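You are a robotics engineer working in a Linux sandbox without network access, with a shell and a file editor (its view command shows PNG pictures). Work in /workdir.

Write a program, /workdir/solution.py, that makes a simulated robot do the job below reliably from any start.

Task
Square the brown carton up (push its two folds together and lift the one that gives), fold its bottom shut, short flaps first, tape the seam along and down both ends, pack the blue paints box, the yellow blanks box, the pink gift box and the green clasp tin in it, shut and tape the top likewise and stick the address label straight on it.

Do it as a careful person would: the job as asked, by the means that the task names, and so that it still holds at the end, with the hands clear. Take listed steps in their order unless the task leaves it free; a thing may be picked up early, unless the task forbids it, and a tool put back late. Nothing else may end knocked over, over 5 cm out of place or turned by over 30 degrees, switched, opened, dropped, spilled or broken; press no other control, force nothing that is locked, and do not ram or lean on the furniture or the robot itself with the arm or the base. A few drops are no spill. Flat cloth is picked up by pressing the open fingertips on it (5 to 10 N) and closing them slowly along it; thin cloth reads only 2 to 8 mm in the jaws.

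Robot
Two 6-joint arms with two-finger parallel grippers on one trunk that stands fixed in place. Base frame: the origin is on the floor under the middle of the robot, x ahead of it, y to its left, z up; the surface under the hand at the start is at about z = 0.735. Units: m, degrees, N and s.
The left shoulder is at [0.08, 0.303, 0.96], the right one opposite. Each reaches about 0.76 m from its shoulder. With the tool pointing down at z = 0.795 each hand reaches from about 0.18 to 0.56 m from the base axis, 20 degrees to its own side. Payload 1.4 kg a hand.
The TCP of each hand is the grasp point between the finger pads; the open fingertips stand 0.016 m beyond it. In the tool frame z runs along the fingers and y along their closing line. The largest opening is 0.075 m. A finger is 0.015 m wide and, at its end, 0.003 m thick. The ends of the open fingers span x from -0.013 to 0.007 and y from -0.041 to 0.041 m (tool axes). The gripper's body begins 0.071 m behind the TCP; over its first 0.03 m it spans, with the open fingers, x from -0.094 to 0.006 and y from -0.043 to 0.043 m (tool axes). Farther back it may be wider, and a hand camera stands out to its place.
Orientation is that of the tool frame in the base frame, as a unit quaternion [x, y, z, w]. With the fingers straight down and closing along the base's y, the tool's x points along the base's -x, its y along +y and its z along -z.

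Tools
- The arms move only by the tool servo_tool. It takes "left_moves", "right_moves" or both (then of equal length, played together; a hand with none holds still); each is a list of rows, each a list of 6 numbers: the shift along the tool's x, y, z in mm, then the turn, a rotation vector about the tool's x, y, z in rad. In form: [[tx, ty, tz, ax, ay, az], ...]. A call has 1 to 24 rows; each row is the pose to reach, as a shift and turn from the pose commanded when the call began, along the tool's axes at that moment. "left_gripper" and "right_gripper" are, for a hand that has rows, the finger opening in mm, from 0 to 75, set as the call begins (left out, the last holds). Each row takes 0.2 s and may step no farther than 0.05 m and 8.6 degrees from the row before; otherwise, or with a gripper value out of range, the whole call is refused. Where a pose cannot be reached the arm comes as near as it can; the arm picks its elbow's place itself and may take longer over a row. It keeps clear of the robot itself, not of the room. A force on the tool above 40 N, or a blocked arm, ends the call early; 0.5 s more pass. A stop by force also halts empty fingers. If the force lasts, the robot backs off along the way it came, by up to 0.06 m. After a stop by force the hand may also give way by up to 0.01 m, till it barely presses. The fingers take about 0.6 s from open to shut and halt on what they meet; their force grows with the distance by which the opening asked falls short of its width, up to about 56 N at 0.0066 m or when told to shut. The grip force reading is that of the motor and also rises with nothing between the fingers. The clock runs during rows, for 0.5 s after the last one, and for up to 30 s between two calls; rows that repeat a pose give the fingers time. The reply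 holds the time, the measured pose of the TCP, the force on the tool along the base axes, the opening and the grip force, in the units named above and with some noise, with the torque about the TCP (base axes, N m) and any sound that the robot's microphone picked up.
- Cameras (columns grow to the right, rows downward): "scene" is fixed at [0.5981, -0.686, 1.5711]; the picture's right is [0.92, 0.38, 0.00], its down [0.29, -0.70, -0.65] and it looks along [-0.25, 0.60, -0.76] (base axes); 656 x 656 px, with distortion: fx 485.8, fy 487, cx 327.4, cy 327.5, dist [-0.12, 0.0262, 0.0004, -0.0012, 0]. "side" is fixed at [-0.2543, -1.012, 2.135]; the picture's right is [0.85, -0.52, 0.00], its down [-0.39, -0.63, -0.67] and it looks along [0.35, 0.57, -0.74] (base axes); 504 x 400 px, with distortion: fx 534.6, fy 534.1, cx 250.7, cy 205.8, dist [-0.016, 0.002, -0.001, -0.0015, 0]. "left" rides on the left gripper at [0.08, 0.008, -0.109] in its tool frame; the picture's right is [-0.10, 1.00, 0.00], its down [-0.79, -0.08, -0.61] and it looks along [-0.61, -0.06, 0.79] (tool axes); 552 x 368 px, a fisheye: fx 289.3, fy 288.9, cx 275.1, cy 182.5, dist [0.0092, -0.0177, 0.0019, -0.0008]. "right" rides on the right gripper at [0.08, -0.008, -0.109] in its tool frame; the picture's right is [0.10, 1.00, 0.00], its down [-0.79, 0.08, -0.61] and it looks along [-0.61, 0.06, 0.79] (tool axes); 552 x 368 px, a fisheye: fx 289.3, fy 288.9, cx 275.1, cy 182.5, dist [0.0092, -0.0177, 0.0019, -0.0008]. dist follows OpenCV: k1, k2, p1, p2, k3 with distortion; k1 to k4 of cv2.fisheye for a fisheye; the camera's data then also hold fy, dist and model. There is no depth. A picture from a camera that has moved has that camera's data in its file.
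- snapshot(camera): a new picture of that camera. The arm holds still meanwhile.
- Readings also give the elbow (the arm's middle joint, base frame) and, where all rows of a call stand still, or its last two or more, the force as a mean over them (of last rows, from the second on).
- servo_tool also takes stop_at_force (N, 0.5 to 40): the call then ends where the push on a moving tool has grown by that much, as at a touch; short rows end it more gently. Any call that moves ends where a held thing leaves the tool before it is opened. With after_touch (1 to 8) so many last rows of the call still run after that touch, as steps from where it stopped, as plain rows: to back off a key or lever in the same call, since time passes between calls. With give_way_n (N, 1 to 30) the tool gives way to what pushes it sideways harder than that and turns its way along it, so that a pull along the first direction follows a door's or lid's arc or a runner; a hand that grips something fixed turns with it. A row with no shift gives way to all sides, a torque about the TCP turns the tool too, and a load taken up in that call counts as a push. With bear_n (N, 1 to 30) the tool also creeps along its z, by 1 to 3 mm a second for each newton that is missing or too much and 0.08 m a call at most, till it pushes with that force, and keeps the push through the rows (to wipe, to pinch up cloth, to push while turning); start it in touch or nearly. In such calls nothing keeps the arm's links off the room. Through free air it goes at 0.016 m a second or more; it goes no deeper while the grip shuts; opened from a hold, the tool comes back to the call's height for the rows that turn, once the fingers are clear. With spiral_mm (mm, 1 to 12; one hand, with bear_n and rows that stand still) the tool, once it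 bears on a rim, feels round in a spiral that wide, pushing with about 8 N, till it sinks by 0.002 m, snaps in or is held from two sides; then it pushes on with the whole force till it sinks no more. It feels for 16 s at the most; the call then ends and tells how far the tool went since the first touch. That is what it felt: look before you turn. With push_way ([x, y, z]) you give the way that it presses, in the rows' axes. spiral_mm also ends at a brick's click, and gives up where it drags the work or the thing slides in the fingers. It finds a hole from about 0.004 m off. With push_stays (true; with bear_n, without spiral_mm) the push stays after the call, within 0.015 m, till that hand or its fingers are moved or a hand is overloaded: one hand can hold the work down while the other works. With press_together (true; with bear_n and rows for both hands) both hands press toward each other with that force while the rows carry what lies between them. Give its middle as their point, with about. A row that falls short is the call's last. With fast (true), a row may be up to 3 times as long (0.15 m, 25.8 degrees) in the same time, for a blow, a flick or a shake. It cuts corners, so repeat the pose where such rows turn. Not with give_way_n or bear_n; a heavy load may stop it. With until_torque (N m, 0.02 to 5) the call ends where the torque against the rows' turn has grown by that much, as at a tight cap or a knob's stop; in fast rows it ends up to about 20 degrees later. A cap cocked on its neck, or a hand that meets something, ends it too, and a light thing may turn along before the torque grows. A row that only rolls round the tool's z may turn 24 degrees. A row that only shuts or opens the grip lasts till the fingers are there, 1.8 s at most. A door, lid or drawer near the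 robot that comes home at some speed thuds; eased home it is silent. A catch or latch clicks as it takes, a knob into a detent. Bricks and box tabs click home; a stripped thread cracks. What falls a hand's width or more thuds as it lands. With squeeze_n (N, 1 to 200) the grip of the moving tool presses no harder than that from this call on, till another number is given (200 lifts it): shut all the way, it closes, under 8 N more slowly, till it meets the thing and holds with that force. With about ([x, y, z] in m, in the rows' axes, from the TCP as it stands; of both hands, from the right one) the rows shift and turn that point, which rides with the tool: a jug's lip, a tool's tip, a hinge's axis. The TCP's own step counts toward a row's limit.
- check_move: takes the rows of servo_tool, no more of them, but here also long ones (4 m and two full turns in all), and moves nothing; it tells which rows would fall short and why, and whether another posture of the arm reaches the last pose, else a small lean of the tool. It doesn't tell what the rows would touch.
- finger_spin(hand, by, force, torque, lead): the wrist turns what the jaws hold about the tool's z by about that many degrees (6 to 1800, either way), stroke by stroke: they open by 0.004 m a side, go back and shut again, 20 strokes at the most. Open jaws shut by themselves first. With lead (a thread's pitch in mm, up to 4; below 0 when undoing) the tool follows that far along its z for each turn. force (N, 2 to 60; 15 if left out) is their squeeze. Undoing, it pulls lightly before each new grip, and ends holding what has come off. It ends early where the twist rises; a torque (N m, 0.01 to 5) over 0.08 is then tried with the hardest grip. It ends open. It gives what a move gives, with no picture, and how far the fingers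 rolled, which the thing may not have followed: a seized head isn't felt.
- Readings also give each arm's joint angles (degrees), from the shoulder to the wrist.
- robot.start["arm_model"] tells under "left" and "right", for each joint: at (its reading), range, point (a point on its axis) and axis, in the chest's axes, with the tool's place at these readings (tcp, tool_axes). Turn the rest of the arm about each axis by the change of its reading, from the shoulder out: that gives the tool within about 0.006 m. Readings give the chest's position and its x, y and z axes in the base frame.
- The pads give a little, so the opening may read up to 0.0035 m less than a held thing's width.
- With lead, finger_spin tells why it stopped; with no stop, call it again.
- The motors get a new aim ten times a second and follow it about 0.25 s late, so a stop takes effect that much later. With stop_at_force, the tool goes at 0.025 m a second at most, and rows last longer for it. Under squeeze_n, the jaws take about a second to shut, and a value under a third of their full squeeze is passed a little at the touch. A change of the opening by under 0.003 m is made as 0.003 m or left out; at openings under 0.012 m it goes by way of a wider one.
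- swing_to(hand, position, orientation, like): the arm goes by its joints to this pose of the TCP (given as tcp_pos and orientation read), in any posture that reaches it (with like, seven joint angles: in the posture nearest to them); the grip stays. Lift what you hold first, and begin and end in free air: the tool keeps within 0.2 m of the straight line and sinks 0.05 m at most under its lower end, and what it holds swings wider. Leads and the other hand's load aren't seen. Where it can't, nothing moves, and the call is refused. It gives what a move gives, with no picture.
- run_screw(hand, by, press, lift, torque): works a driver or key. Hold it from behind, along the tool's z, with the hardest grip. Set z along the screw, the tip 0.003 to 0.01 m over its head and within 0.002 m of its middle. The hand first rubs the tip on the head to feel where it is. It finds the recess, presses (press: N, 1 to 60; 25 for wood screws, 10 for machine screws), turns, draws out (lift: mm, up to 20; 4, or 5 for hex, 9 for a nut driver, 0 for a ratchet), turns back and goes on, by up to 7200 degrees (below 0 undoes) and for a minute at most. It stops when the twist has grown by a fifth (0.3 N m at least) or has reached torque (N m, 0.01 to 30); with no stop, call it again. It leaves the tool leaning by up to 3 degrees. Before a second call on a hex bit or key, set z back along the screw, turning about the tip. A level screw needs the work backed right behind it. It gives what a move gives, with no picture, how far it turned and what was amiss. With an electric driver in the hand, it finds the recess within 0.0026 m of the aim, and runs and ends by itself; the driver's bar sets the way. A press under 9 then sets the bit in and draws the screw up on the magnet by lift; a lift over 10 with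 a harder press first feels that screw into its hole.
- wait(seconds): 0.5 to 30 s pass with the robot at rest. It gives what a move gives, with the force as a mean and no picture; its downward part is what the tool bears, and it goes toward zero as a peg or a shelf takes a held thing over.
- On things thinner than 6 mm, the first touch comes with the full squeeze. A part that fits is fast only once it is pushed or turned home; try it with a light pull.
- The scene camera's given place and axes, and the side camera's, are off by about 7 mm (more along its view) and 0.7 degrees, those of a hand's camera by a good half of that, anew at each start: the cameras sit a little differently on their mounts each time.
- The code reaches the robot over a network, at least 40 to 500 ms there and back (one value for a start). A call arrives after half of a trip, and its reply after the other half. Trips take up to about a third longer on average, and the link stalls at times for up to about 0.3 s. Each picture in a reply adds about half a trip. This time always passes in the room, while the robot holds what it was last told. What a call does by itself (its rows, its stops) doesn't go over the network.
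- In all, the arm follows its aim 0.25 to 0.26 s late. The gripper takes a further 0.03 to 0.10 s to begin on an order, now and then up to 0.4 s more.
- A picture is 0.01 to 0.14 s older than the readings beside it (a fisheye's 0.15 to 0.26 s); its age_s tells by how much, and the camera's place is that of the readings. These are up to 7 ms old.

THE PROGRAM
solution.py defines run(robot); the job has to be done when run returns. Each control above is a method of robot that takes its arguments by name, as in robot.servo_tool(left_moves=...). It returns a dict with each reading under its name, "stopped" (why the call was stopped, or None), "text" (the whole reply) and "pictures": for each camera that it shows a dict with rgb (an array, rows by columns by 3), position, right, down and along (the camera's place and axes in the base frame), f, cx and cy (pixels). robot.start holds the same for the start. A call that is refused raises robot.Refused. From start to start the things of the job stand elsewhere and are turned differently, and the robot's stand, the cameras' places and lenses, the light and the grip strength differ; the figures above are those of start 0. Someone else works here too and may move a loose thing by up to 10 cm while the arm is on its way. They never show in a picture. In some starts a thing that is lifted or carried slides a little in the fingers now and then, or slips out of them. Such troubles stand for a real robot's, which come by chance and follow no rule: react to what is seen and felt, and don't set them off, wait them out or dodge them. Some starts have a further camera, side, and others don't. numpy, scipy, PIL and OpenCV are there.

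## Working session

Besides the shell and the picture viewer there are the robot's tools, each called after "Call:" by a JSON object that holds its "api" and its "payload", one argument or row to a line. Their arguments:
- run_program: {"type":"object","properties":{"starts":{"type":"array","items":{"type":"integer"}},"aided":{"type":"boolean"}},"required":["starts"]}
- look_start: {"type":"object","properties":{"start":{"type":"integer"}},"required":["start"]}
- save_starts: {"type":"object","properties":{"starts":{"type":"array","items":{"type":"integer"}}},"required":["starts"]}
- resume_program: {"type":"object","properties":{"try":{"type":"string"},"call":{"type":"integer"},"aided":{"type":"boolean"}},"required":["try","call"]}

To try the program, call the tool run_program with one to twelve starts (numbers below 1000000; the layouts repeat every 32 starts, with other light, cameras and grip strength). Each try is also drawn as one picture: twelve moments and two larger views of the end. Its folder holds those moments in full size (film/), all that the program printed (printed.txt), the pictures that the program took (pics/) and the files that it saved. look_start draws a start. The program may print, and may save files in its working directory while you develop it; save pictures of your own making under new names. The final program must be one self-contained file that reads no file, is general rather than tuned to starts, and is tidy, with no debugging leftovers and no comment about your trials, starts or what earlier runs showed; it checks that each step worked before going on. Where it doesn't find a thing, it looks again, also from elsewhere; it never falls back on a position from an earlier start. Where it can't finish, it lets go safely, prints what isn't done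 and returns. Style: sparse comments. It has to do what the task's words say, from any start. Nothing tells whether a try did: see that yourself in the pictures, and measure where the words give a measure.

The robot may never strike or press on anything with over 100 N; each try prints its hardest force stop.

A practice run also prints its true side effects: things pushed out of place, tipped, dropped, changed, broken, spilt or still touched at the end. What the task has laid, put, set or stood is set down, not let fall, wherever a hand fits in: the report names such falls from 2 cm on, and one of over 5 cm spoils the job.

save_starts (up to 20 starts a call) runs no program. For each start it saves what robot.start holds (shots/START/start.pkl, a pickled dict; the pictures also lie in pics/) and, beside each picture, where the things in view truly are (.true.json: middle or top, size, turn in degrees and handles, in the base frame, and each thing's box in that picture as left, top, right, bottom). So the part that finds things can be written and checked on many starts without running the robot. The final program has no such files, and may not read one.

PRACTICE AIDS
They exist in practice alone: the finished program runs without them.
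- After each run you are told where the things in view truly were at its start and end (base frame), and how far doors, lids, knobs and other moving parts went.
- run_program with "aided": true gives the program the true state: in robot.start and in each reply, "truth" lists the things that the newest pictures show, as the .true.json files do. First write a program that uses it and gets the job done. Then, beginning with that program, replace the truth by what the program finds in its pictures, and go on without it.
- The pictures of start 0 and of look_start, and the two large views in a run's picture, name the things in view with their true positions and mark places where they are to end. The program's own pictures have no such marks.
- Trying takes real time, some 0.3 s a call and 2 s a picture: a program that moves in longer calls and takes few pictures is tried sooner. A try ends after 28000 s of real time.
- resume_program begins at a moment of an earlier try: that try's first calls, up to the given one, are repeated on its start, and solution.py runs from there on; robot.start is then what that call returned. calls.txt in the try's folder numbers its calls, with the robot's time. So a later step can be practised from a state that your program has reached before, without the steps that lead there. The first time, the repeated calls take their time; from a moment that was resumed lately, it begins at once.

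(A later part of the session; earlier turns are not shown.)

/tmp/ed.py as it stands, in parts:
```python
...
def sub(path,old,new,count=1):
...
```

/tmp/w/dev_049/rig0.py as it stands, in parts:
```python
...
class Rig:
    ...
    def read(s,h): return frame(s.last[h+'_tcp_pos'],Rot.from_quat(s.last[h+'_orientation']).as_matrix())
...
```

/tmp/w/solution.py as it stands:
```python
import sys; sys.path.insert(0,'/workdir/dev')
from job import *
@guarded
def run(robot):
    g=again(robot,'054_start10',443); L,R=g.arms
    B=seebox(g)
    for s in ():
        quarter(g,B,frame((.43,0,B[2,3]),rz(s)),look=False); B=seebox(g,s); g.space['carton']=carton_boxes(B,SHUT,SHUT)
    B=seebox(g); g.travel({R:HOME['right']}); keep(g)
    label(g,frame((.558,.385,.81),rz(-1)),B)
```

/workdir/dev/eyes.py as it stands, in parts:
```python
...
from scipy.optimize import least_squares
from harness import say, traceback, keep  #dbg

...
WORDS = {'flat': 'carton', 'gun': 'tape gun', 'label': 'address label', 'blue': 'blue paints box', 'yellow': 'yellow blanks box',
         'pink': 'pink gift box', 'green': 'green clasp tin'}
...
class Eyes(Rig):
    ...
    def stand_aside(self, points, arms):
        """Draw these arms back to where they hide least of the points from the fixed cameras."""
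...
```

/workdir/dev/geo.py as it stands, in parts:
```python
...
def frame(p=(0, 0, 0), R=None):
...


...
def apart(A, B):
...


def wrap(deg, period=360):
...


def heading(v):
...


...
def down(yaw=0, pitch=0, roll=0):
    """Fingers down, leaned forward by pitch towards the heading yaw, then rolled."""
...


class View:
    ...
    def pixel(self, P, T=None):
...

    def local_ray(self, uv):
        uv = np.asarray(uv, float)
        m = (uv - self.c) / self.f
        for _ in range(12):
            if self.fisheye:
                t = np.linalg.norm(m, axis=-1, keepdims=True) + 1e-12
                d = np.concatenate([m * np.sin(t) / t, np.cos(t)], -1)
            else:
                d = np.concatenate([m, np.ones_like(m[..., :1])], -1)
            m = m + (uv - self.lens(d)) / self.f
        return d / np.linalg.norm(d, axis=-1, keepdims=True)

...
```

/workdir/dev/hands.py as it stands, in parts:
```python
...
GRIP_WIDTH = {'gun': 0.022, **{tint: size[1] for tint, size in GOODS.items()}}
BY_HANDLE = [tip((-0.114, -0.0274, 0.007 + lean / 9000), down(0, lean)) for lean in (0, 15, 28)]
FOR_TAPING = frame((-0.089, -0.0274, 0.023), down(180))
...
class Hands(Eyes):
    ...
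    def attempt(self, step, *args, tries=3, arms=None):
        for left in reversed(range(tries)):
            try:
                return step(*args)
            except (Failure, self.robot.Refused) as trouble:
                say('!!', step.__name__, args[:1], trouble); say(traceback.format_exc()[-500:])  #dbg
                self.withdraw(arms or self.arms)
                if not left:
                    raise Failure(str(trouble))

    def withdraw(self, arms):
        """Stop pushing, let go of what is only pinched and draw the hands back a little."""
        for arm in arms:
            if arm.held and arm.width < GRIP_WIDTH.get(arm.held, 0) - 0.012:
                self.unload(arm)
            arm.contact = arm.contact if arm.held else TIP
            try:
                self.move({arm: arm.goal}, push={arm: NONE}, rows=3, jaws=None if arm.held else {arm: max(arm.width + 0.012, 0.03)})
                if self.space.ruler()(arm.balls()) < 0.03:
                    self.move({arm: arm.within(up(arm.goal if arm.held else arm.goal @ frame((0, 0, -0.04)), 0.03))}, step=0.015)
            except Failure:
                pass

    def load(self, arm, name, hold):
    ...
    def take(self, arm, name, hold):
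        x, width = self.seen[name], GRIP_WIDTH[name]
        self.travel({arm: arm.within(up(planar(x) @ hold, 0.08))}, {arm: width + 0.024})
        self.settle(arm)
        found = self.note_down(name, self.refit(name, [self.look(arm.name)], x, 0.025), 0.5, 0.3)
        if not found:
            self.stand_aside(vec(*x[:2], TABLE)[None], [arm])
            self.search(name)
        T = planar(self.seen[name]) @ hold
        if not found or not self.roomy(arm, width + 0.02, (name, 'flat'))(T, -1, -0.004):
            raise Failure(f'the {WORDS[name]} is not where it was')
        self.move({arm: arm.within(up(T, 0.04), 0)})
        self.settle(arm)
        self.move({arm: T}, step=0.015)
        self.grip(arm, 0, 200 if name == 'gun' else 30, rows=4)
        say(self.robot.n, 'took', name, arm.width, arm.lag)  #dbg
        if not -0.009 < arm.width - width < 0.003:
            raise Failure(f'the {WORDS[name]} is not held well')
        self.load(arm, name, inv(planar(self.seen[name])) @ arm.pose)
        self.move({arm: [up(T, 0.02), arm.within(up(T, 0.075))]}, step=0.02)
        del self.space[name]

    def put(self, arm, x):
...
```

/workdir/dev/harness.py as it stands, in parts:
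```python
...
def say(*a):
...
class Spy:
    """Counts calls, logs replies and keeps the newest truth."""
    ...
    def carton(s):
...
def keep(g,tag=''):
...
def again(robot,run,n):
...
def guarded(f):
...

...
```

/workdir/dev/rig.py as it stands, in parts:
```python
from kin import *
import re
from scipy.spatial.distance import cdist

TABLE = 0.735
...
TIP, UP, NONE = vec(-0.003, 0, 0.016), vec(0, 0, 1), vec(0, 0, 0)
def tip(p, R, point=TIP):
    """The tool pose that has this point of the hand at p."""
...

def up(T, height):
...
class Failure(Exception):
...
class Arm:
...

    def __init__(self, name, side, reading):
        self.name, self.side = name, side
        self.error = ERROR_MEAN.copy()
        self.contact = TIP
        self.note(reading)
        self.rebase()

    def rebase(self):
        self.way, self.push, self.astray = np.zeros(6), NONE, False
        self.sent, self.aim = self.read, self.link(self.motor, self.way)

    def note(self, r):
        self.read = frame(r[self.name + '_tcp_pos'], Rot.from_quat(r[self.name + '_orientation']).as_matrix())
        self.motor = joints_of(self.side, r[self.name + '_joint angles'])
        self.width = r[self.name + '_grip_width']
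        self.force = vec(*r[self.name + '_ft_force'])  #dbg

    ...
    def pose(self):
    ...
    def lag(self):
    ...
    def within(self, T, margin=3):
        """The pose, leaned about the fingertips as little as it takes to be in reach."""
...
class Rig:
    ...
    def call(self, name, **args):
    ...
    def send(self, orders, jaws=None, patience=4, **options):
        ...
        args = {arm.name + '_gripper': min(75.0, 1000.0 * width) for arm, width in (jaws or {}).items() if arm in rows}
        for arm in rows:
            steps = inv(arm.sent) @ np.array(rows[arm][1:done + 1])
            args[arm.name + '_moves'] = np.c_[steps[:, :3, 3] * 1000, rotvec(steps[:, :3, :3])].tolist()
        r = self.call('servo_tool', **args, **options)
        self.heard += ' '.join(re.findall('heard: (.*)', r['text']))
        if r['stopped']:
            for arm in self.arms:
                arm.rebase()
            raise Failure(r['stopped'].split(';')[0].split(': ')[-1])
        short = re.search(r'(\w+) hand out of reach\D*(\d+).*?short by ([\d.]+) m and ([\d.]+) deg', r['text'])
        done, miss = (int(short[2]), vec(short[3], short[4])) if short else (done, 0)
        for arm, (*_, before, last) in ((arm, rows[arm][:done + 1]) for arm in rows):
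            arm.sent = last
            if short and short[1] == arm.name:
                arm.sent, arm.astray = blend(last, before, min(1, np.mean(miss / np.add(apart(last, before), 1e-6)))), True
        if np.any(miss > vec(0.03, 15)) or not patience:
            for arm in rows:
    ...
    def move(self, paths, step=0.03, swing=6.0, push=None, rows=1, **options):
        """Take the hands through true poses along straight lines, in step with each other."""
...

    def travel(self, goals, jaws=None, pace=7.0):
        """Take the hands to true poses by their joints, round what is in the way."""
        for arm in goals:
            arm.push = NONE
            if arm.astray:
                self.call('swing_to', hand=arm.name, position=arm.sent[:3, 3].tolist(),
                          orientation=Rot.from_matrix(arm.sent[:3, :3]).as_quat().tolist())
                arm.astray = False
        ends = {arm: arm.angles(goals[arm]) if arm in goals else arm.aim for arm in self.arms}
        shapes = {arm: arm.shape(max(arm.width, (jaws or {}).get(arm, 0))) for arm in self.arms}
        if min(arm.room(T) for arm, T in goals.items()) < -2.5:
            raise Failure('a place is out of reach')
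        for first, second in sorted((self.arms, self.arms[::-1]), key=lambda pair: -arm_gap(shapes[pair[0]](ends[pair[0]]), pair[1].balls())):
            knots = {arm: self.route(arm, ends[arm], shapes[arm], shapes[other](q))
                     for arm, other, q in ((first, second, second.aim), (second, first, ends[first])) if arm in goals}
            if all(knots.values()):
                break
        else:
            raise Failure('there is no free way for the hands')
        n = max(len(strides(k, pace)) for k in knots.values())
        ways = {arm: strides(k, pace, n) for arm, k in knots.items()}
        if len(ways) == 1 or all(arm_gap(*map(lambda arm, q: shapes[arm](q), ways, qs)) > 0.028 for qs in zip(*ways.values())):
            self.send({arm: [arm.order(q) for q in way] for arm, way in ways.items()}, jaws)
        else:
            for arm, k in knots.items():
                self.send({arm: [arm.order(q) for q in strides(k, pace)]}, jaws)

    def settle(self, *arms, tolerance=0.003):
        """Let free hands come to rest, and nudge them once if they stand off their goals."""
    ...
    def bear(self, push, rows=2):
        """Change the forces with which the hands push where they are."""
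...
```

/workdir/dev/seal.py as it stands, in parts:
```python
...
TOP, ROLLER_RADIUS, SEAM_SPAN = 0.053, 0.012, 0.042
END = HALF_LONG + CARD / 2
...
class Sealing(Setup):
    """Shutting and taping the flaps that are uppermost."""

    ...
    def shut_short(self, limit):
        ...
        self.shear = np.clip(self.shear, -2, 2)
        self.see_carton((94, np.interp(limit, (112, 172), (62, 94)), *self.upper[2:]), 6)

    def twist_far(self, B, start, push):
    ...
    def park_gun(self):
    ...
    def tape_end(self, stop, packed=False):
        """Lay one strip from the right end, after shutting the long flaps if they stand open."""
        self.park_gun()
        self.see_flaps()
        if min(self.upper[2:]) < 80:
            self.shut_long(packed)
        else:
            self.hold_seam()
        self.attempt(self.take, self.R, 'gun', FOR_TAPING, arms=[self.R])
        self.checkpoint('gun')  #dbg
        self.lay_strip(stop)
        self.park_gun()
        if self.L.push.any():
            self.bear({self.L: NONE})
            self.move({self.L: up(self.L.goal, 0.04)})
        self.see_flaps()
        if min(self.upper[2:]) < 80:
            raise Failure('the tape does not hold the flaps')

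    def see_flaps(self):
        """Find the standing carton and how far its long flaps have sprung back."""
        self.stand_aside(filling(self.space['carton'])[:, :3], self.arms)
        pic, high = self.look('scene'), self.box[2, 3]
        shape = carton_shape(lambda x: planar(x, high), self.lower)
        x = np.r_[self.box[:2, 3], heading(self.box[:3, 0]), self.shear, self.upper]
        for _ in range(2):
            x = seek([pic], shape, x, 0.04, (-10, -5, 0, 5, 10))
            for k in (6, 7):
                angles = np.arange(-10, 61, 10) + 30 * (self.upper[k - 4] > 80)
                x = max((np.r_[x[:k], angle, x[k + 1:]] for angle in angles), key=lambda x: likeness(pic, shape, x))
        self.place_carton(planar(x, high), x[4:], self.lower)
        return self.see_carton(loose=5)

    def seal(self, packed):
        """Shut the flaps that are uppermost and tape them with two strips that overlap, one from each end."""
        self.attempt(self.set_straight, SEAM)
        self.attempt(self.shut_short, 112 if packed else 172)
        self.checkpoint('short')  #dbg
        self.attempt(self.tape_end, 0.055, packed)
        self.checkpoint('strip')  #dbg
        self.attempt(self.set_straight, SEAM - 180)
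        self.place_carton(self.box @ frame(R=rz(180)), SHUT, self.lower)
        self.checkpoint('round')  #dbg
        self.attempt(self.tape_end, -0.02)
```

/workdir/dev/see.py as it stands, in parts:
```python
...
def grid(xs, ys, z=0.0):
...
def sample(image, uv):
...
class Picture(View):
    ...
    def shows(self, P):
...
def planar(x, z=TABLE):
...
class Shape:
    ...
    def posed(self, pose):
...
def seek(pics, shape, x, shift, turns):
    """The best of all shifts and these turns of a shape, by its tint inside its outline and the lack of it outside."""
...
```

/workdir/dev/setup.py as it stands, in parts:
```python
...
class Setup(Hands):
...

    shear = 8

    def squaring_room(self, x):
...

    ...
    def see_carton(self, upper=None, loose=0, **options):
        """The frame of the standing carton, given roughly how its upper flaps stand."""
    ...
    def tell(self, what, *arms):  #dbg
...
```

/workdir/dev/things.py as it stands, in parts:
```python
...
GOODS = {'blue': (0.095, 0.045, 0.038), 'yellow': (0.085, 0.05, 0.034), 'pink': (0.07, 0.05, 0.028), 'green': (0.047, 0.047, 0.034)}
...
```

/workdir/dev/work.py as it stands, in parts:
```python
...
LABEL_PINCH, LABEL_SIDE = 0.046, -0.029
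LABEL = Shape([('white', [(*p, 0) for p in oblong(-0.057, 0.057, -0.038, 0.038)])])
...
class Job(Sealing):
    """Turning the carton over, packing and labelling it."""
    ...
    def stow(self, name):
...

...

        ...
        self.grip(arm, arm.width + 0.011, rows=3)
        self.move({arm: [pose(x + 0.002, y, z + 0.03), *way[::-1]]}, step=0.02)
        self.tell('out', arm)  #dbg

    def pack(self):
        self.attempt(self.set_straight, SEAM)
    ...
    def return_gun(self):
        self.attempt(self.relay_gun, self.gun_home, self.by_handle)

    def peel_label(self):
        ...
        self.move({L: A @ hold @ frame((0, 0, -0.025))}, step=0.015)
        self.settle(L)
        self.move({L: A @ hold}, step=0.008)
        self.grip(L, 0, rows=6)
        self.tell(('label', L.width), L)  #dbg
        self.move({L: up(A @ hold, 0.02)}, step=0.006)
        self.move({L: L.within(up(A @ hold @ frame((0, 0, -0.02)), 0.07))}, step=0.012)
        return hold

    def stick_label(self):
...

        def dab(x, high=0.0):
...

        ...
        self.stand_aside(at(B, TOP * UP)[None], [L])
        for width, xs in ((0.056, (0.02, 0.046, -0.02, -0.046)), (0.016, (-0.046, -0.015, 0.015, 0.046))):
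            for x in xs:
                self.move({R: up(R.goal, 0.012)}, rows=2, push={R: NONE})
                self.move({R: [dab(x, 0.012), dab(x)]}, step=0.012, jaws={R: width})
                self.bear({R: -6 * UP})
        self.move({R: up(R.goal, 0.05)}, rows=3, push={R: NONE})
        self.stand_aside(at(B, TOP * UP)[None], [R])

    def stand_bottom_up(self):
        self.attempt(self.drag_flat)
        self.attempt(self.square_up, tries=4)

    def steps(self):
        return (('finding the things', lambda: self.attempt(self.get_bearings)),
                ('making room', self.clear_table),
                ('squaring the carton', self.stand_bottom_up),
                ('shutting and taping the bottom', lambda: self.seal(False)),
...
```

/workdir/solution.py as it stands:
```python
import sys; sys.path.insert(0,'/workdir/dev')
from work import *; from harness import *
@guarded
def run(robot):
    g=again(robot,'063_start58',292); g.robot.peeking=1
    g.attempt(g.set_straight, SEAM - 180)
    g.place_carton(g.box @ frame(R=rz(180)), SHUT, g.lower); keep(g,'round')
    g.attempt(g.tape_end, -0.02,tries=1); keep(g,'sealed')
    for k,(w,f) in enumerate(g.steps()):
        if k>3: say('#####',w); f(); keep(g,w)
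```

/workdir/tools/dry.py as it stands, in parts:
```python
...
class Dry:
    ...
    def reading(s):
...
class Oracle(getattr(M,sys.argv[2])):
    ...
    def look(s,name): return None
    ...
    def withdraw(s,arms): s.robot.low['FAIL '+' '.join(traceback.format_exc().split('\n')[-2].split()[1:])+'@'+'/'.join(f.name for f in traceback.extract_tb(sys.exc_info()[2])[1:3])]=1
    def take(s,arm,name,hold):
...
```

View /tmp/m.png

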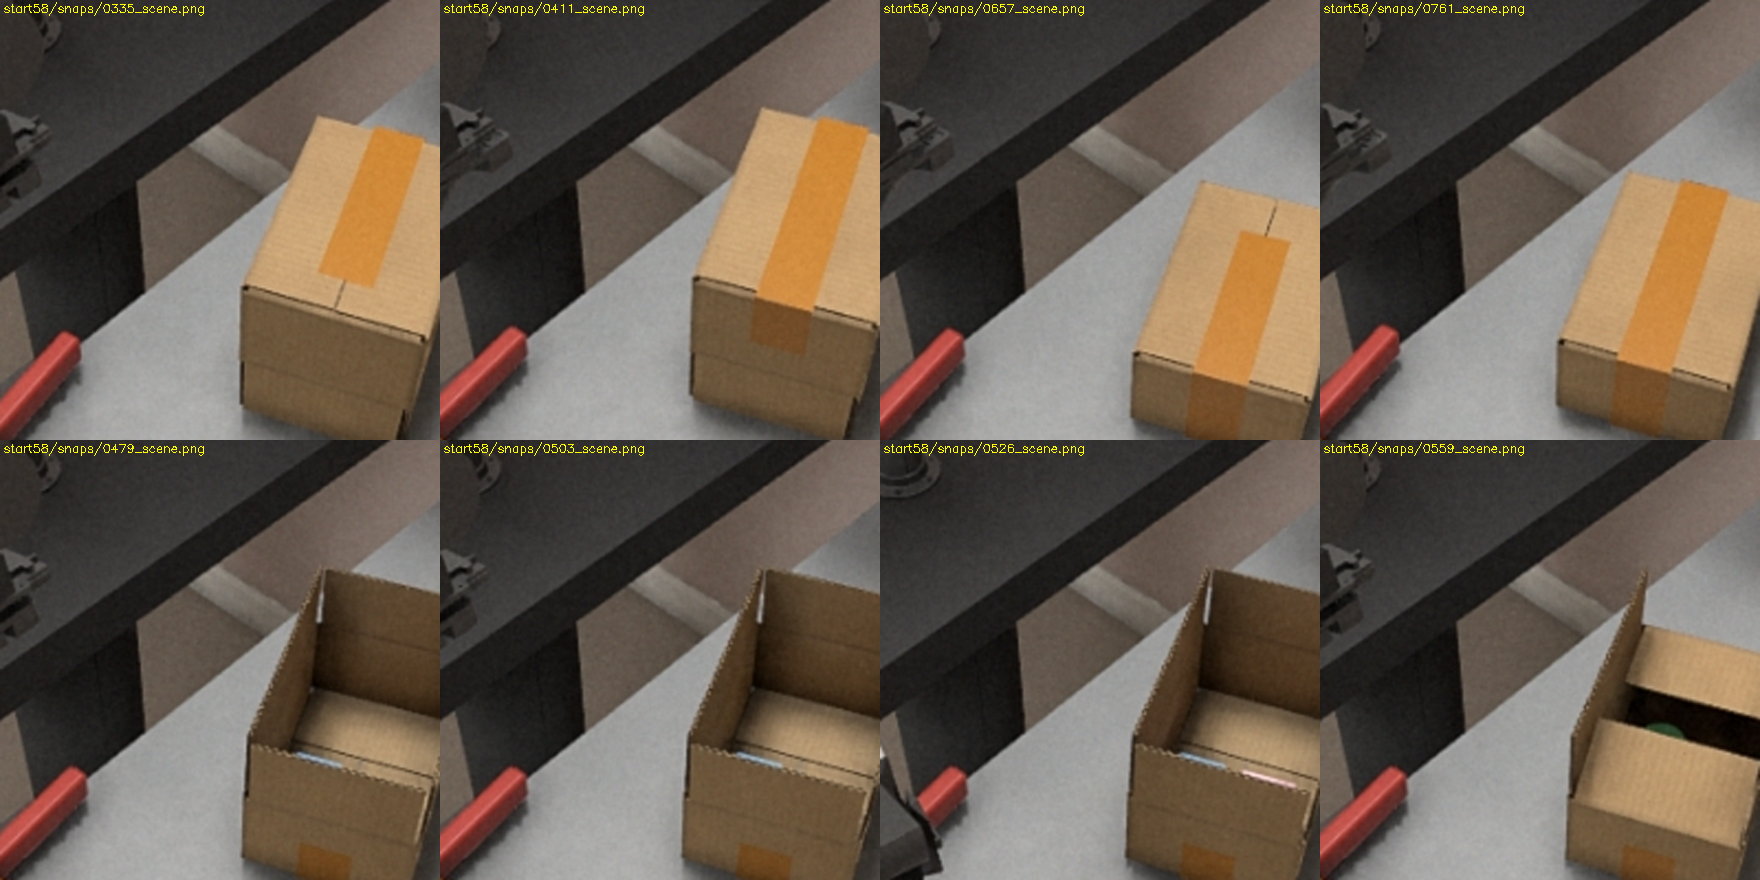

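```bash
cd /workdir; cat > /tmp/e.py <<'EOF'
exec(open('/workdir/tools/ed.py').read())
sub('hands.py','''        self.move({arm: arm.within(up(T, 0.04), 0)})
        self.settle(arm)
        self.move({arm: T}, step=0.015)
''','''        self.move({arm: arm.within(up(T, 0.052), 0)}, step=0.015)
        self.settle(arm)
        self.move({arm: arm.within(up(T, HEIGHT[name] - 0.022), -1)}, step=0.012)
        if arm.lag[2] > 0.009:
            raise Failure(f'a fingertip came down on the {WORDS[name]}')
        self.move({arm: T}, step=0.012)
''')
sub('hands.py','''BY_HANDLE =''','''HEIGHT = {'gun': 0.043, **{tint: size[2] for tint, size in GOODS.items()}}
BY_HANDLE =''')
sub('rig.py','''    def rebase(self):
        self.way, self.push, self.astray = np.zeros(6), NONE, False''','''    def rebase(self, astray=False):
        self.way, self.push, self.astray = np.zeros(6), NONE, astray''')
sub('rig.py','''                arm.rebase()
            raise''','''                arm.rebase(astray=True)
            raise''')
sub('rig.py','''        self.width = r[self.name + '_grip_width']
''','''        self.width, self.joints = r[self.name + '_grip_width'], r[self.name + '_joint angles']
''')
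sub('rig.py','''                self.call('swing_to', hand=arm.name, position=arm.sent[:3, 3].tolist(),
                          orientation=Rot.from_matrix(arm.sent[:3, :3]).as_quat().tolist())
                arm.astray = False
''','''                self.align(arm)
''')
sub('rig.py','''    def travel(self, goals''','''    def align(self, arm):
        """After a stop, make the pose that the robot holds as commanded known again."""
        arm.astray = False
        with contextlib.suppress(self.robot.Refused):
            self.call('swing_to', hand=arm.name, position=arm.sent[:3, 3].tolist(), like=list(arm.joints),
                      orientation=Rot.from_matrix(arm.sent[:3, :3]).as_quat().tolist())

    def travel(self, goals''')
sub('rig.py','import re\n','import contextlib\nimport re\n')
sub('hands.py','except (Failure, self.robot.Refused) as trouble:','except (Failure, ValueError, self.robot.Refused) as trouble:')
sub('hands.py','''            except Failure:
                pass
''','''            except (Failure, self.robot.Refused):
                pass
''')
sub('seal.py','''        self.attempt(self.take, self.R, 'gun', FOR_TAPING, arms=[self.R])
        self.checkpoint''','''        self.take(self.R, 'gun', FOR_TAPING)
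        self.checkpoint''')
sub('seal.py','''        self.park_gun()
        if self.L.push.any():
            self.bear({self.L: NONE})
            self.move({self.L: up(self.L.goal, 0.04)})
        self.see_flaps()
        if min(self.upper[2:]) < 80:
            raise Failure('the tape does not hold the flaps')
''','''        self.park_gun()
        if self.L.push.any():
            self.bear({self.L: NONE})
            self.move({self.L: up(self.L.goal, 0.04)})
        self.see_flaps()
        if min(self.upper[2:]) < 80:
            raise Failure('the tape does not hold the flaps')
        if not self.taped(stop):
            raise Failure('the tape does not cover the seam')
        self.rub_down([self.box @ frame((x, 0, TOP)) for x in (-0.082, -0.092, -0.102)], 0.026)

    def taped(self, stop):
        """Whether the scene camera shows tape over the seam as far as x = stop, and down the right end if that faces it."""
        pic, across = self.look('scene'), (-0.058, 0.058, -0.006, 0.006)
        faces = [grid(np.linspace(-0.098, stop, 12), across, TOP)]
        if at(inv(self.box), pic.T[:3, 3])[0] < -0.3:
            faces.append(grid(TOP - vec(0.015, 0.022, 0.029), across, -END)[..., ::-1])
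        for face in faces:
            P = at(self.box, face)
            shown = pic.shows(P.reshape(-1, 3)).reshape(-1, 4).all(1)
            depth = np.linalg.norm(sample(pic.chroma, pic.pixel(P)), axis=2)[shown]
            gain = depth[:, 2:].min(1) - depth[:, :2].min(1)
            say('  tape', (gain * 100).round())  #dbg
            if len(gain) > 2 and np.mean(gain > 0.1) < 0.6:
                return False
        return True

    def rub_down(self, spots, width):
        """Press the right hand's fingertips on these spots, one after another."""
        R = self.R
        poses = [R.within(spot @ tip(NONE, down(0, 35))) for spot in spots]
        if apart(R.goal, poses[0])[0] > 0.1:
            self.travel({R: R.within(up(poses[0], 0.04))}, {R: width})
        for T in poses:
            self.move({R: [up(T, 0.012), T]}, step=0.012, jaws={R: width})
            self.bear({R: -6 * UP})
            self.move({R: up(T, 0.012)}, rows=2, push={R: NONE})
        self.move({R: R.within(up(R.goal, 0.03))})
''')
sub('seal.py',"self.attempt(self.tape_end, 0.055, packed)","self.attempt(self.tape_end, 0.055, packed, tries=4)")
sub('seal.py',"self.attempt(self.tape_end, -0.02)","self.attempt(self.tape_end, -0.02, tries=4)")
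sub('seal.py','''        self.see_carton((94, np.interp(limit, (112, 172), (62, 94)), *self.upper[2:]), 6)
''','''        self.see_carton((94, np.interp(limit, (112, 172), (62, 94)), *self.upper[2:]), 6)
''')
sub('work.py','''        for width, xs in ((0.056, (0.02, 0.046, -0.02, -0.046)), (0.016, (-0.046, -0.015, 0.015, 0.046))):
            for x in xs:
                self.move({R: up(R.goal, 0.012)}, rows=2, push={R: NONE})
                self.move({R: [dab(x, 0.012), dab(x)]}, step=0.012, jaws={R: width})
                self.bear({R: -6 * UP})
        self.move({R: up(R.goal, 0.05)}, rows=3, push={R: NONE})
        self.stand_aside(at(B, TOP * UP)[None], [R])
''','''        self.move({R: up(R.goal, 0.012)}, rows=2, push={R: NONE})
        for width, xs in ((0.056, (0.02, 0.046, -0.02, -0.046)), (0.016, (-0.046, -0.015, 0.015, 0.046))):
            self.rub_down([B @ frame((x, LABEL_SIDE, TOP)) for x in xs], width)
        self.stand_aside(at(B, TOP * UP)[None], [R])
        self.see_label()

    def see_label(self):
        """The label's place and turn on the carton."""
        B = self.see_carton()
        pic, shape = self.look('scene'), LABEL.posed(lambda x: planar(x, B[2, 3] + TOP))
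        x = seek([pic], shape, np.r_[at(B, (0, LABEL_SIDE, 0))[:2], heading(B[:3, 0])], 0.03, range(-16, 17, 4))
        fit = Fit([pic], shape, x, (0.02, 0.02, 10))
        say('  label', at(inv(B), (*fit.x[:2], 0))[:2], wrap(fit.x[2] - heading(B[:3, 0]), 180), fit.support, fit.count, fit.shown)  #dbg
''')
sub('work.py','''        self.move({arm: [pose(x + 0.002, y, z + 0.03), *way[::-1]]}, step=0.02)
        self.tell('out', arm)  #dbg
''','''        self.move({arm: [pose(x + 0.002, y, z + 0.03), *way[::-1]]}, step=0.02)
        self.tell('out', arm)  #dbg
        self.look(arm.name)  #dbg
''')
sub('work.py','''        self.move({L: L.within(up(A @ hold @ frame((0, 0, -0.02)), 0.07))}, step=0.012)
''','''        self.move({L: L.within(up(A @ hold @ frame((0, 0, -0.02)), 0.07))}, step=0.012)
        self.look('left'); self.look('scene')  #dbg
''')
sub('work.py','''        self.settle(L)
        self.move({L: [up(A @ hold, 0.04)''','''        self.settle(L)
        self.look('left'); self.look('scene')  #dbg
        self.move({L: [up(A @ hold, 0.04)''')
s=open('/workdir/dev/work.py').read()
s=s.rstrip('\n')+'''

    def give_up(self):
        """Put down what is held, return the tape gun and draw the hands back, as far as that can be done."""
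        def put_back(arm):
            if arm.held in GOODS:
                self.put(arm, self.seen[arm.held])

        def draw_back():
            self.stand_aside(vec(0.45, 0, TABLE)[None], self.arms)

        self.withdraw(self.arms)
        for step, *args in ((put_back, self.L), (put_back, self.R), (self.return_gun,), (draw_back,)):
            with contextlib.suppress(Failure):
                self.attempt(step, *args, tries=1)


def run(robot):
    robot = Spy(robot)  #dbg
    job = Job(robot)
    steps = job.steps()
    for k, (what, step) in enumerate(steps):
        say('#####', what, robot.n)  #dbg
        try:
            step()
        except (Failure, ValueError, robot.Refused) as trouble:
            say('FAILED', what, trouble, traceback.format_exc())  #dbg
            print(f'Stopped because {trouble}. Not done: ' + '; '.join(what for what, _ in steps[k:]) + '.')
            job.give_up()
            return
        keep(job, what)  #dbg
    print('The carton is packed, sealed and labelled.')
'''
open('/workdir/dev/work.py','w').write(s)
sub('eyes.py','from harness import say, traceback, keep  #dbg','from harness import say, traceback, keep, Spy  #dbg')
sub('work.py','''        self.attempt(self.relay_gun, self.gun_home, self.by_handle)
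''','''        if self.gun_home is not None:
            self.attempt(self.relay_gun, self.gun_home, self.R.hold if self.R.held else self.by_handle)
            self.gun_home = None
''')
sub('setup.py','    shear = 8\n','    shear, gun_home = 8, None\n')
EOF
python3 /tmp/e.py; cat >> tools/oracle_more.py <<'EOF'
Oracle.taped=lambda s,stop:True
Oracle.see_label=lambda s:None
Dry.swing_to=lambda s,**k:s.reading()
EOF
python3 tools/dry.py work Job "$(cat /tmp/all.txt)" 3 4 26
```

```text
3 973s/14s raise_fold:r:room=-1 peel_label:l:fixed=-3 
4 893s/13s peel_label:l:fixed=-2 
26 919s/12s take:l:fixed=1 peel_label:l:fixed=-2 
```

```bash
cd /workdir; cat > /tmp/e.py <<'EOF'
exec(open('/workdir/tools/ed.py').read())
sub('work.py',"self.R.hold if self.R.held else self.by_handle)","self.by_handle)")
sub('work.py',"(put_back, self.R), (self.return_gun,)","(put_back, self.R), (self.park_gun,), (self.return_gun,)")
EOF
python3 /tmp/e.py
cat > tools/build.py <<'EOF'
"""build.py clean|dbg"""
import sys,re,ast
if sys.argv[1]=='dbg':
    open('/workdir/solution.py','w').write("import sys; sys.path.insert(0,'/workdir/dev')\nimport work\nfrom harness import guarded\nrun=guarded(work.run)\n"); sys.exit()
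HEAD='''"""Squares up a flat carton, tapes its bottom, packs it, tapes its top and labels it, with two soft arms."""
import contextlib
import itertools
import math
import re

import cv2
import numpy as np
from scipy.optimize import least_squares
from scipy.spatial.distance import cdist
from scipy.spatial.transform import Rotation as Rot
'''
TITLES=dict(geo='Geometry',kin='Kinematics',rig='Moving the arms',see='Pictures and outlines',things='The things of the job',eyes='Finding things',hands='Handling things',setup='Squaring the carton',seal='Shutting and taping',work='The job')
out=[HEAD]
for m,title in TITLES.items():
    lines=[l for l in open(f'/workdir/dev/{m}.py').read().split('\n') if not l.endswith('#dbg') and not re.match(r'(from \S+ import|import )',l)]
    if m=='geo':
        src='\n'.join(lines); lines=src[:src.index('    def local_ray')].split('\n')
    body='\n'.join(lines).strip('\n')
    body=re.sub(r'\n{3,}(?=    )','\n\n',body); body=re.sub(r'\n{4,}','\n\n\n',body)
    out.append(f'\n# {title}\n\n'+body+'\n')
src='\n'.join(out)
tree=ast.parse(src)
for w in ('say(','self.tell','checkpoint','traceback','Spy','#dbg'): assert w not in src,w
names=[n.name for n in ast.walk(tree) if isinstance(n,(ast.FunctionDef,ast.ClassDef))]+[t.id for n in tree.body if isinstance(n,ast.Assign) for x in n.targets for t in ast.walk(x) if isinstance(t,ast.Name)]
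print('unused:',[n for n in names if len(re.findall(r'\b%s\b'%n,src))<2 and n not in('run','__init__')])
top=[n.name for n in tree.body if isinstance(n,(ast.FunctionDef,ast.ClassDef))]+[t.id for n in tree.body if isinstance(n,ast.Assign) for x in n.targets for t in ast.walk(x) if isinstance(t,ast.Name)]
print('twice:',{n for n in top if top.count(n)>1},'lines',src.count('\n'),'longest',max(map(len,src.split('\n'))))
open(sys.argv[2] if sys.argv[2:] else '/workdir/solution.py','w').write(src)
EOF
python3 tools/build.py clean /tmp/clean.py; python3 -c "
import importlib.util,sys
s=importlib.util.spec_from_file_location('c','/tmp/clean.py'); m=importlib.util.module_from_spec(s); s.loader.exec_module(m); print(m.run)"; python3 tools/build.py dbg
```

```text
unused: ['HALF_HIGH']
twice: {'SHAPES', 'BULK'} lines 2070 longest 155
<function run at 0x7fd145a9b7e0>
```

Call:
{"api": "run_program", "payload": {
  "starts": [64,71,76],
  "aided": true
}}

```text
start 64: the program ran to its end; ended at 1589 s after 945 calls; force stops 0; side effects: none; picture: runs/065_start64/film.png
truly, at the start (base frame, m): blue paints box middle [0.33, 0.334, 0.754], turned -118.0 degrees; brown carton inside top [0.43, 0.16, 0.813], turned -104.0 degrees; yellow blanks box middle [0.432, 0.437, 0.752], turned 83.0 degrees; pink gift box middle [0.34, 0.551, 0.749], turned -115.0 degrees; green clasp tin middle [0.354, -0.424, 0.752], turned -178.0 degrees; address label middle [0.608, 0.312, 0.81], turned -91.0 degrees; brown carton back bottom flap middle [0.352, 0.025, 0.746], turned to 0.0 degrees (shut 90.0, open 0.0); brown carton back wall middle [0.439, 0.004, 0.746], turned to 178.0 degrees (shut 90.0, open 0.0); brown carton right wall middle [0.43, -0.03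, 0.739], turned to 2.0 degrees (shut 90.0, open 0.0); brown carton front bottom flap middle [0.387, 0.17, 0.737], turned to 0.0 degrees (shut 90.0, open 0.0); brown carton left bottom flap middle [0.399, 0.204, 0.743], turned to 0.0 degrees (shut 90.0, open 0.0); brown carton back top flap middle [0.525, -0.017, 0.746], turned to 0.0 degrees (shut 90.0, open 0.0); brown carton left wall middle [0.482, 0.184, 0.743], turned to 2.0 degrees (shut 90.0, open 0.0); red tape gun middle [0.423, -0.288, 0.764], turned 10.0 degrees; brown carton front top flap middle [0.56, 0.129, 0.737], turned to 0.0 degrees (shut 90.0, open 0.0); brown carton left top flap middle [0.564, 0.164, 0.743], turned to 0.0 degrees (shut 90.0, open 0.0)
truly, at the end (base frame, m): brown carton middle [0.356, -0.026, 0.787], turned 112.0 degrees; brown carton inside top [0.427, 0.003, 0.743], turned 112.0 degrees; yellow blanks box middle [0.368, 0.047, 0.759], turned 111.0 degrees; pink gift box middle [0.377, 0.046, 0.79], turned -68.0 degrees; green clasp tin middle [0.453, -0.012, 0.758], turned 134.0 degrees; address label middle [0.453, 0.016, 0.84], turned -157.0 degrees; red tape gun middle [0.418, -0.29, 0.764], turned 11.0 degrees; brown carton right top flap middle [0.4, 0.072, 0.834], turned to 89.9 degrees (shut 90.0, open 0.0); brown carton right wall middle [0.385, 0.107, 0.787], turned to 89.2 degrees (shut 90.0, open 0.0); brown carton left top flap middle [0.455, -0.065, 0.83], turned to 96.7 degrees (shut 90.0, open 0.0); brown carton front top flap middle [0.392, -0.012, 0.838], turned to 90.1 degrees (shut 90.0, open 0.0); brown carton left wall middle [0.47, -0.1, 0.787], turned to 89.2 degrees (shut 90.0, open 0.0); brown carton back top flap middle [0.463, 0.019, 0.838],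 turned to 90.2 degrees (shut 90.0, open 0.0); brown carton left bottom flap middle [0.455, -0.065, 0.74], turned to 89.7 degrees (shut 90.0, open 0.0); brown carton back wall middle [0.498, 0.034, 0.787], turned to 90.8 degrees (shut 90.0, open 0.0); brown carton front bottom flap middle [0.392, -0.012, 0.737], turned to 90.0 degrees (shut 90.0, open 0.0)
truly, parts that move: brown carton back bottom flap turns from 90 (shut) to 0 (open) degrees: 0 at the start, -15.7 to 90.8 on the way, 90 at the end; brown carton back wall turns from 90 (shut) to 0 (open) degrees: 178 at the start, 45 to 178 on the way, 90.8 at the end; brown carton right wall turns from 90 (shut) to 0 (open) degrees: 2 at the start, 2 to 135 on the way, 89.2 at the end; brown carton front bottom flap turns from 90 (shut) to 0 (open) degrees: 0 at the start, 0 to 90.6 on the way, 90 at the end; brown carton left bottom flap turns from 90 (shut) to 0 (open) degrees: 0 at the start, 0 to 172 on the way, 89.7 at the end; brown carton back top flap turns from 90 (shut) to 0 (open) degrees: 0 at the start, -0.3 to 90.4 on the way, 90.2 at the end; brown carton left wall turns from 90 (shut) to 0 (open) degrees: 2 at the start, 2 to 135 on the way, 89.2 at the end; brown carton front top flap turns from 90 (shut) to 0 (open) degrees: 0 at the start, -1.7 to 90.3 on the way, 90.1 at the end
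The carton is packed, sealed and labelled.

start 71: the program ran to its end; ended at 523 s after 373 calls; force stops 0; side effects: none; picture: runs/065_start71/film.png
truly, at the start (base frame, m): brown carton middle [0.48, 0.179, 0.737], turned -78.0 degrees; blue paints box middle [0.351, 0.621, 0.754], turned -109.0 degrees; brown carton inside top [0.437, 0.17, 0.813], turned -78.0 degrees; yellow blanks box middle [0.312, 0.498, 0.752], turned -115.0 degrees; pink gift box middle [0.322, 0.356, 0.749], turned -93.0 degrees; green clasp tin middle [0.366, -0.316, 0.752], turned 95.0 degrees; address label middle [0.586, 0.451, 0.81], turned -67.0 degrees; brown carton back bottom flap middle [0.425, 0.014, 0.746], turned to 0.0 degrees (shut 90.0, open 0.0); brown carton right bottom flap middle [0.437, -0.02, 0.739], turned to -0.0 degrees (shut 90.0, open 0.0); brown carton front bottom flap middle [0.394, 0.16, 0.737], turned to 0.0 degrees (shut 90.0, open 0.0); brown carton left bottom flap middle [0.39, 0.195, 0.743], turned to 0.0 degrees (shut 90.0, open 0.0); brown carton back wall middle [0.512, 0.032, 0.746], turned to 178.0 degrees (shut 90.0, open 0.0); brown carton right wall middle [0.52, -0.002, 0.739], turned to 2.0 degrees (shut 90.0, open 0.0); brown carton left wall middle [0.473, 0.213, 0.743], turned to 2.0 degrees (shut 90.0, open 0.0); red tape gun middle [0.497, -0.167, 0.764], turned 2.0 degrees; label feeder middle [0.61, 0.461, 0.772], turned -67.0 degrees
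truly, at the end (base frame, m): brown carton middle [0.439, 0.179, 0.861], turned 143.0 degrees; blue paints box middle [0.351, 0.621, 0.754], turned -109.0 degrees; brown carton inside top [0.392, 0.118, 0.906], turned 143.0 degrees; yellow blanks box middle [0.312, 0.498, 0.752], turned -115.0 degrees; pink gift box middle [0.322, 0.356, 0.749], turned -93.0 degrees; green clasp tin middle [0.383, -0.279, 0.752], turned 95.0 degrees; address label middle [0.586, 0.451, 0.81], turned -67.0 degrees; brown carton right bottom flap middle [0.33, 0.163, 0.907], turned to 92.3 degrees (shut 90.0, open 0.0); brown carton right wall middle [0.301, 0.187, 0.861], turned to 87.6 degrees (shut 90.0, open 0.0); brown carton front bottom flap middle [0.42, 0.154, 0.935], turned to 53.3 degrees (shut 90.0, open 0.0); brown carton back bottom flap middle [0.342, 0.062, 0.95], turned to 2.9 degrees (shut 90.0, open 0.0); brown carton right top flap middle [0.301, 0.188, 0.777], turned to -0.0 degrees (shut 90.0, open 0.0); brown carton back wall middle [0.341, 0.06, 0.861], turned to 92.4 degrees (shut 90.0, open 0.0); brown carton left bottom flap middle [0.449, 0.076, 0.907], turned to 91.8 degrees (shut 90.0, open 0.0); brown carton front top flap middle [0.438, 0.178, 0.773], turned to 1.3 degrees (shut 90.0, open 0.0); brown carton left wall middle [0.478, 0.052, 0.861], turned to 87.6 degrees (shut 90.0, open 0.0)
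truly, parts that move: brown carton back bottom flap turns from 90 (shut) to 0 (open) degrees: 0 at the start, -15.6 to 16.1 on the way, 2.9 at the end; brown carton right bottom flap turns from 90 (shut) to 0 (open) degrees: -0 at the start, -0 to 172 on the way, 92.3 at the end; brown carton front bottom flap turns from 90 (shut) to 0 (open) degrees: 0 at the start, 0 to 90.4 on the way, 53.3 at the end; brown carton left bottom flap turns from 90 (shut) to 0 (open) degrees: 0 at the start, 0 to 172 on the way, 91.8 at the end; brown carton back wall turns from 90 (shut) to 0 (open) degrees: 178 at the start, 45 to 178 on the way, 92.4 at the end; brown carton right wall turns from 90 (shut) to 0 (open) degrees: 2 at the start, 2 to 135 on the way, 87.6 at the end; brown carton left wall turns from 90 (shut) to 0 (open) degrees: 2 at the start, 2 to 135 on the way, 87.6 at the end; brown carton left top flap turns from 90 (shut) to 0 (open) degrees: 0 at the start, 0 to 2.3 on the way, 0.9 at the end
Stopped because the far flap is not pinched. Not done: shutting and taping the bottom; turning the carton upright; packing; shutting and taping the top; putting the tape gun back; labelling.

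start 76: the program ran to its end; ended at 771 s after 609 calls; force stops 0; side effects: none; picture: runs/065_start76/film.png
truly, at the start (base frame, m): blue paints box middle [0.294, 0.519, 0.754], turned 116.0 degrees; brown carton inside top [0.479, 0.126, 0.813], turned -162.0 degrees; yellow blanks box middle [0.398, 0.447, 0.752], turned -150.0 degrees; pink gift box middle [0.239, 0.329, 0.749], turned -172.0 degrees; green clasp tin middle [0.343, -0.373, 0.752], turned 104.0 degrees; address label middle [0.508, 0.384, 0.81], turned -90.0 degrees; red tape gun middle [0.397, -0.252, 0.764], turned 2.0 degrees; brown carton back bottom flap middle [0.323, 0.121, 0.746], turned to 0.0 degrees (shut 90.0, open 0.0); brown carton right bottom flap middle [0.29, 0.106, 0.739], turned to -0.0 degrees (shut 90.0, open 0.0); brown carton front bottom flap middle [0.465, 0.168, 0.737], turned to 0.0 degrees (shut 90.0, open 0.0); brown carton left bottom flap middle [0.499, 0.175, 0.743], turned to 0.0 degrees (shut 90.0, open 0.0); label feeder middle [0.534, 0.384, 0.772], turned -90.0 degrees; brown carton back wall middle [0.351, 0.036, 0.746], turned to 178.0 degrees (shut 90.0, open 0.0); brown carton right wall middle [0.317, 0.025, 0.739], turned to 2.0 degrees (shut 90.0, open 0.0); brown carton left wall middle [0.526, 0.095, 0.743], turned to 2.0 degrees (shut 90.0, open 0.0); brown carton right top flap middle [0.344, -0.055, 0.739], turned to -0.0 degrees (shut 90.0, open 0.0)
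truly, at the end (base frame, m): brown carton middle [0.5, 0.024, 0.787], turned -67.0 degrees; blue paints box middle [0.419, -0.073, 0.761], turned -65.0 degrees; brown carton inside top [0.43, -0.006, 0.743], turned -67.0 degrees; yellow blanks box middle [0.487, -0.047, 0.759], turned 113.0 degrees; pink gift box middle [0.299, 0.336, 0.749], turned -171.0 degrees; green clasp tin middle [0.343, -0.373, 0.752], turned 104.0 degrees; address label middle [0.508, 0.384, 0.81], turned -90.0 degrees; brown carton left top flap middle [0.386, 0.096, 0.872], turned to 0.8 degrees (shut 90.0, open 0.0); brown carton left wall middle [0.386, 0.096, 0.787], turned to 89.4 degrees (shut 90.0, open 0.0); red tape gun middle [0.397, -0.253, 0.764], turned 2.0 degrees; brown carton back top flap middle [0.36, -0.037, 0.876], turned to 0.5 degrees (shut 90.0, open 0.0); label feeder middle [0.534, 0.384, 0.772], turned -90.0 degrees; brown carton right top flap middle [0.474, -0.11, 0.872], turned to 0.1 degrees (shut 90.0, open 0.0); brown carton left bottom flap middle [0.401, 0.061, 0.741], turned to 90.0 degrees (shut 90.0, open 0.0); brown carton front top flap middle [0.5, 0.024, 0.876], turned to 0.3 degrees (shut 90.0, open 0.0); brown carton back wall middle [0.36, -0.038, 0.787], turned to 90.6 degrees (shut 90.0, open 0.0)
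truly, parts that move: brown carton back bottom flap turns from 90 (shut) to 0 (open) degrees: 0 at the start, -15.1 to 90.5 on the way, 90.2 at the end; brown carton right bottom flap turns from 90 (shut) to 0 (open) degrees: -0 at the start, -0 to 169 on the way, 90 at the end; brown carton front bottom flap turns from 90 (shut) to 0 (open) degrees: 0 at the start, -1.9 to 90.5 on the way, 90.3 at the end; brown carton left bottom flap turns from 90 (shut) to 0 (open) degrees: 0 at the start, 0 to 172 on the way, 90 at the end; brown carton back wall turns from 90 (shut) to 0 (open) degrees: 178 at the start, 45 to 178 on the way, 90.6 at the end; brown carton right wall turns from 90 (shut) to 0 (open) degrees: 2 at the start, 2 to 135 on the way, 89.4 at the end; brown carton left wall turns from 90 (shut) to 0 (open) degrees: 2 at the start, 2 to 135 on the way, 89.4 at the end; brown carton right top flap turns from 90 (shut) to 0 (open) degrees: -0 at the start, -0.1 to 0.1 on the way, 0.1 at the end
Stopped because the left arm is in the way of the robot. Not done: packing; shutting and taping the top; putting the tape gun back; labelling.
```

```bash
cd /workdir; for s in 64 71 76; do echo == $s; grep -n "^!!\|#####\|FAILED\|real time\|  tape\|  label" runs/065_start$s/log.txt | cut -c1-170; done
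```

```text
== 64
1:##### finding the things 0
31:##### making room 68
40:##### squaring the carton 115
63:##### shutting and taping the bottom 174
115:  tape [14. 17. 22. 25. 29. 32. 36. 38. 41. 44. 46. 47.]
116:  tape [22. 21. 20.]
154:  tape [11. 13. 15. 17. 19. 21. 23. 25. 27. 29. 30. 32.]
155:  tape [22. 22. 22.]
157:##### turning the carton upright 413
171:##### packing 447
204:##### shutting and taping the top 552
240:!! tape_end (0.055,) the far flap does not go down
295:  tape [ 9. 12. 15. 19. 22. 25. 30. 33. 36. 37. 41. 42.]
296:  tape [19. 21. 21.]
336:  tape [ 9. 10. 12. 13. 16. 17. 19. 21. 22. 24. 26. 28.]
337:  tape [21. 20. 20.]
339:##### putting the tape gun back 860
344:##### labelling 882
351:  label [ 0.002 -0.028] 0.39696556377583647 1.0 44 0.9777777777777777
353:real time 1622
== 71
1:##### finding the things 0
32:##### making room 73
41:##### squaring the carton 119
64:##### shutting and taping the bottom 180
109:!! tape_end (0.055,) the tape does not take hold
124:!! tape_end (0.055,) the far flap is not pinched
138:!! tape_end (0.055,) the far flap is not pinched
152:!! tape_end (0.055,) the far flap is not pinched
163:FAILED shutting and taping the bottom the far flap is not pinched Traceback (most recent call last):
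192:real time 518
== 76
1:##### finding the things 0
31:##### making room 68
37:##### squaring the carton 92
61:##### shutting and taping the bottom 159
116:  tape [55. 54. 55. 56. 57. 57. 57. 58. 59. 59. 59. 59.]
117:  tape [22. 22. 22.]
159:  tape [56. 55. 56. 55. 55. 55. 56. 56. 57. 56. 57. 56.]
160:  tape [24. 24. 25.]
162:##### turning the carton upright 406
176:##### packing 440
202:!! stow ('pink',) a fingertip came down on the pink gift box
225:!! stow ('pink',) a fingertip came down on the pink gift box
249:!! stow ('pink',) a fingertip came down on the pink gift box
272:!! stow ('pink',) the left arm is in the way of the robot
283:FAILED packing the left arm is in the way of the robot Traceback (most recent call last):
338:real time 764
```

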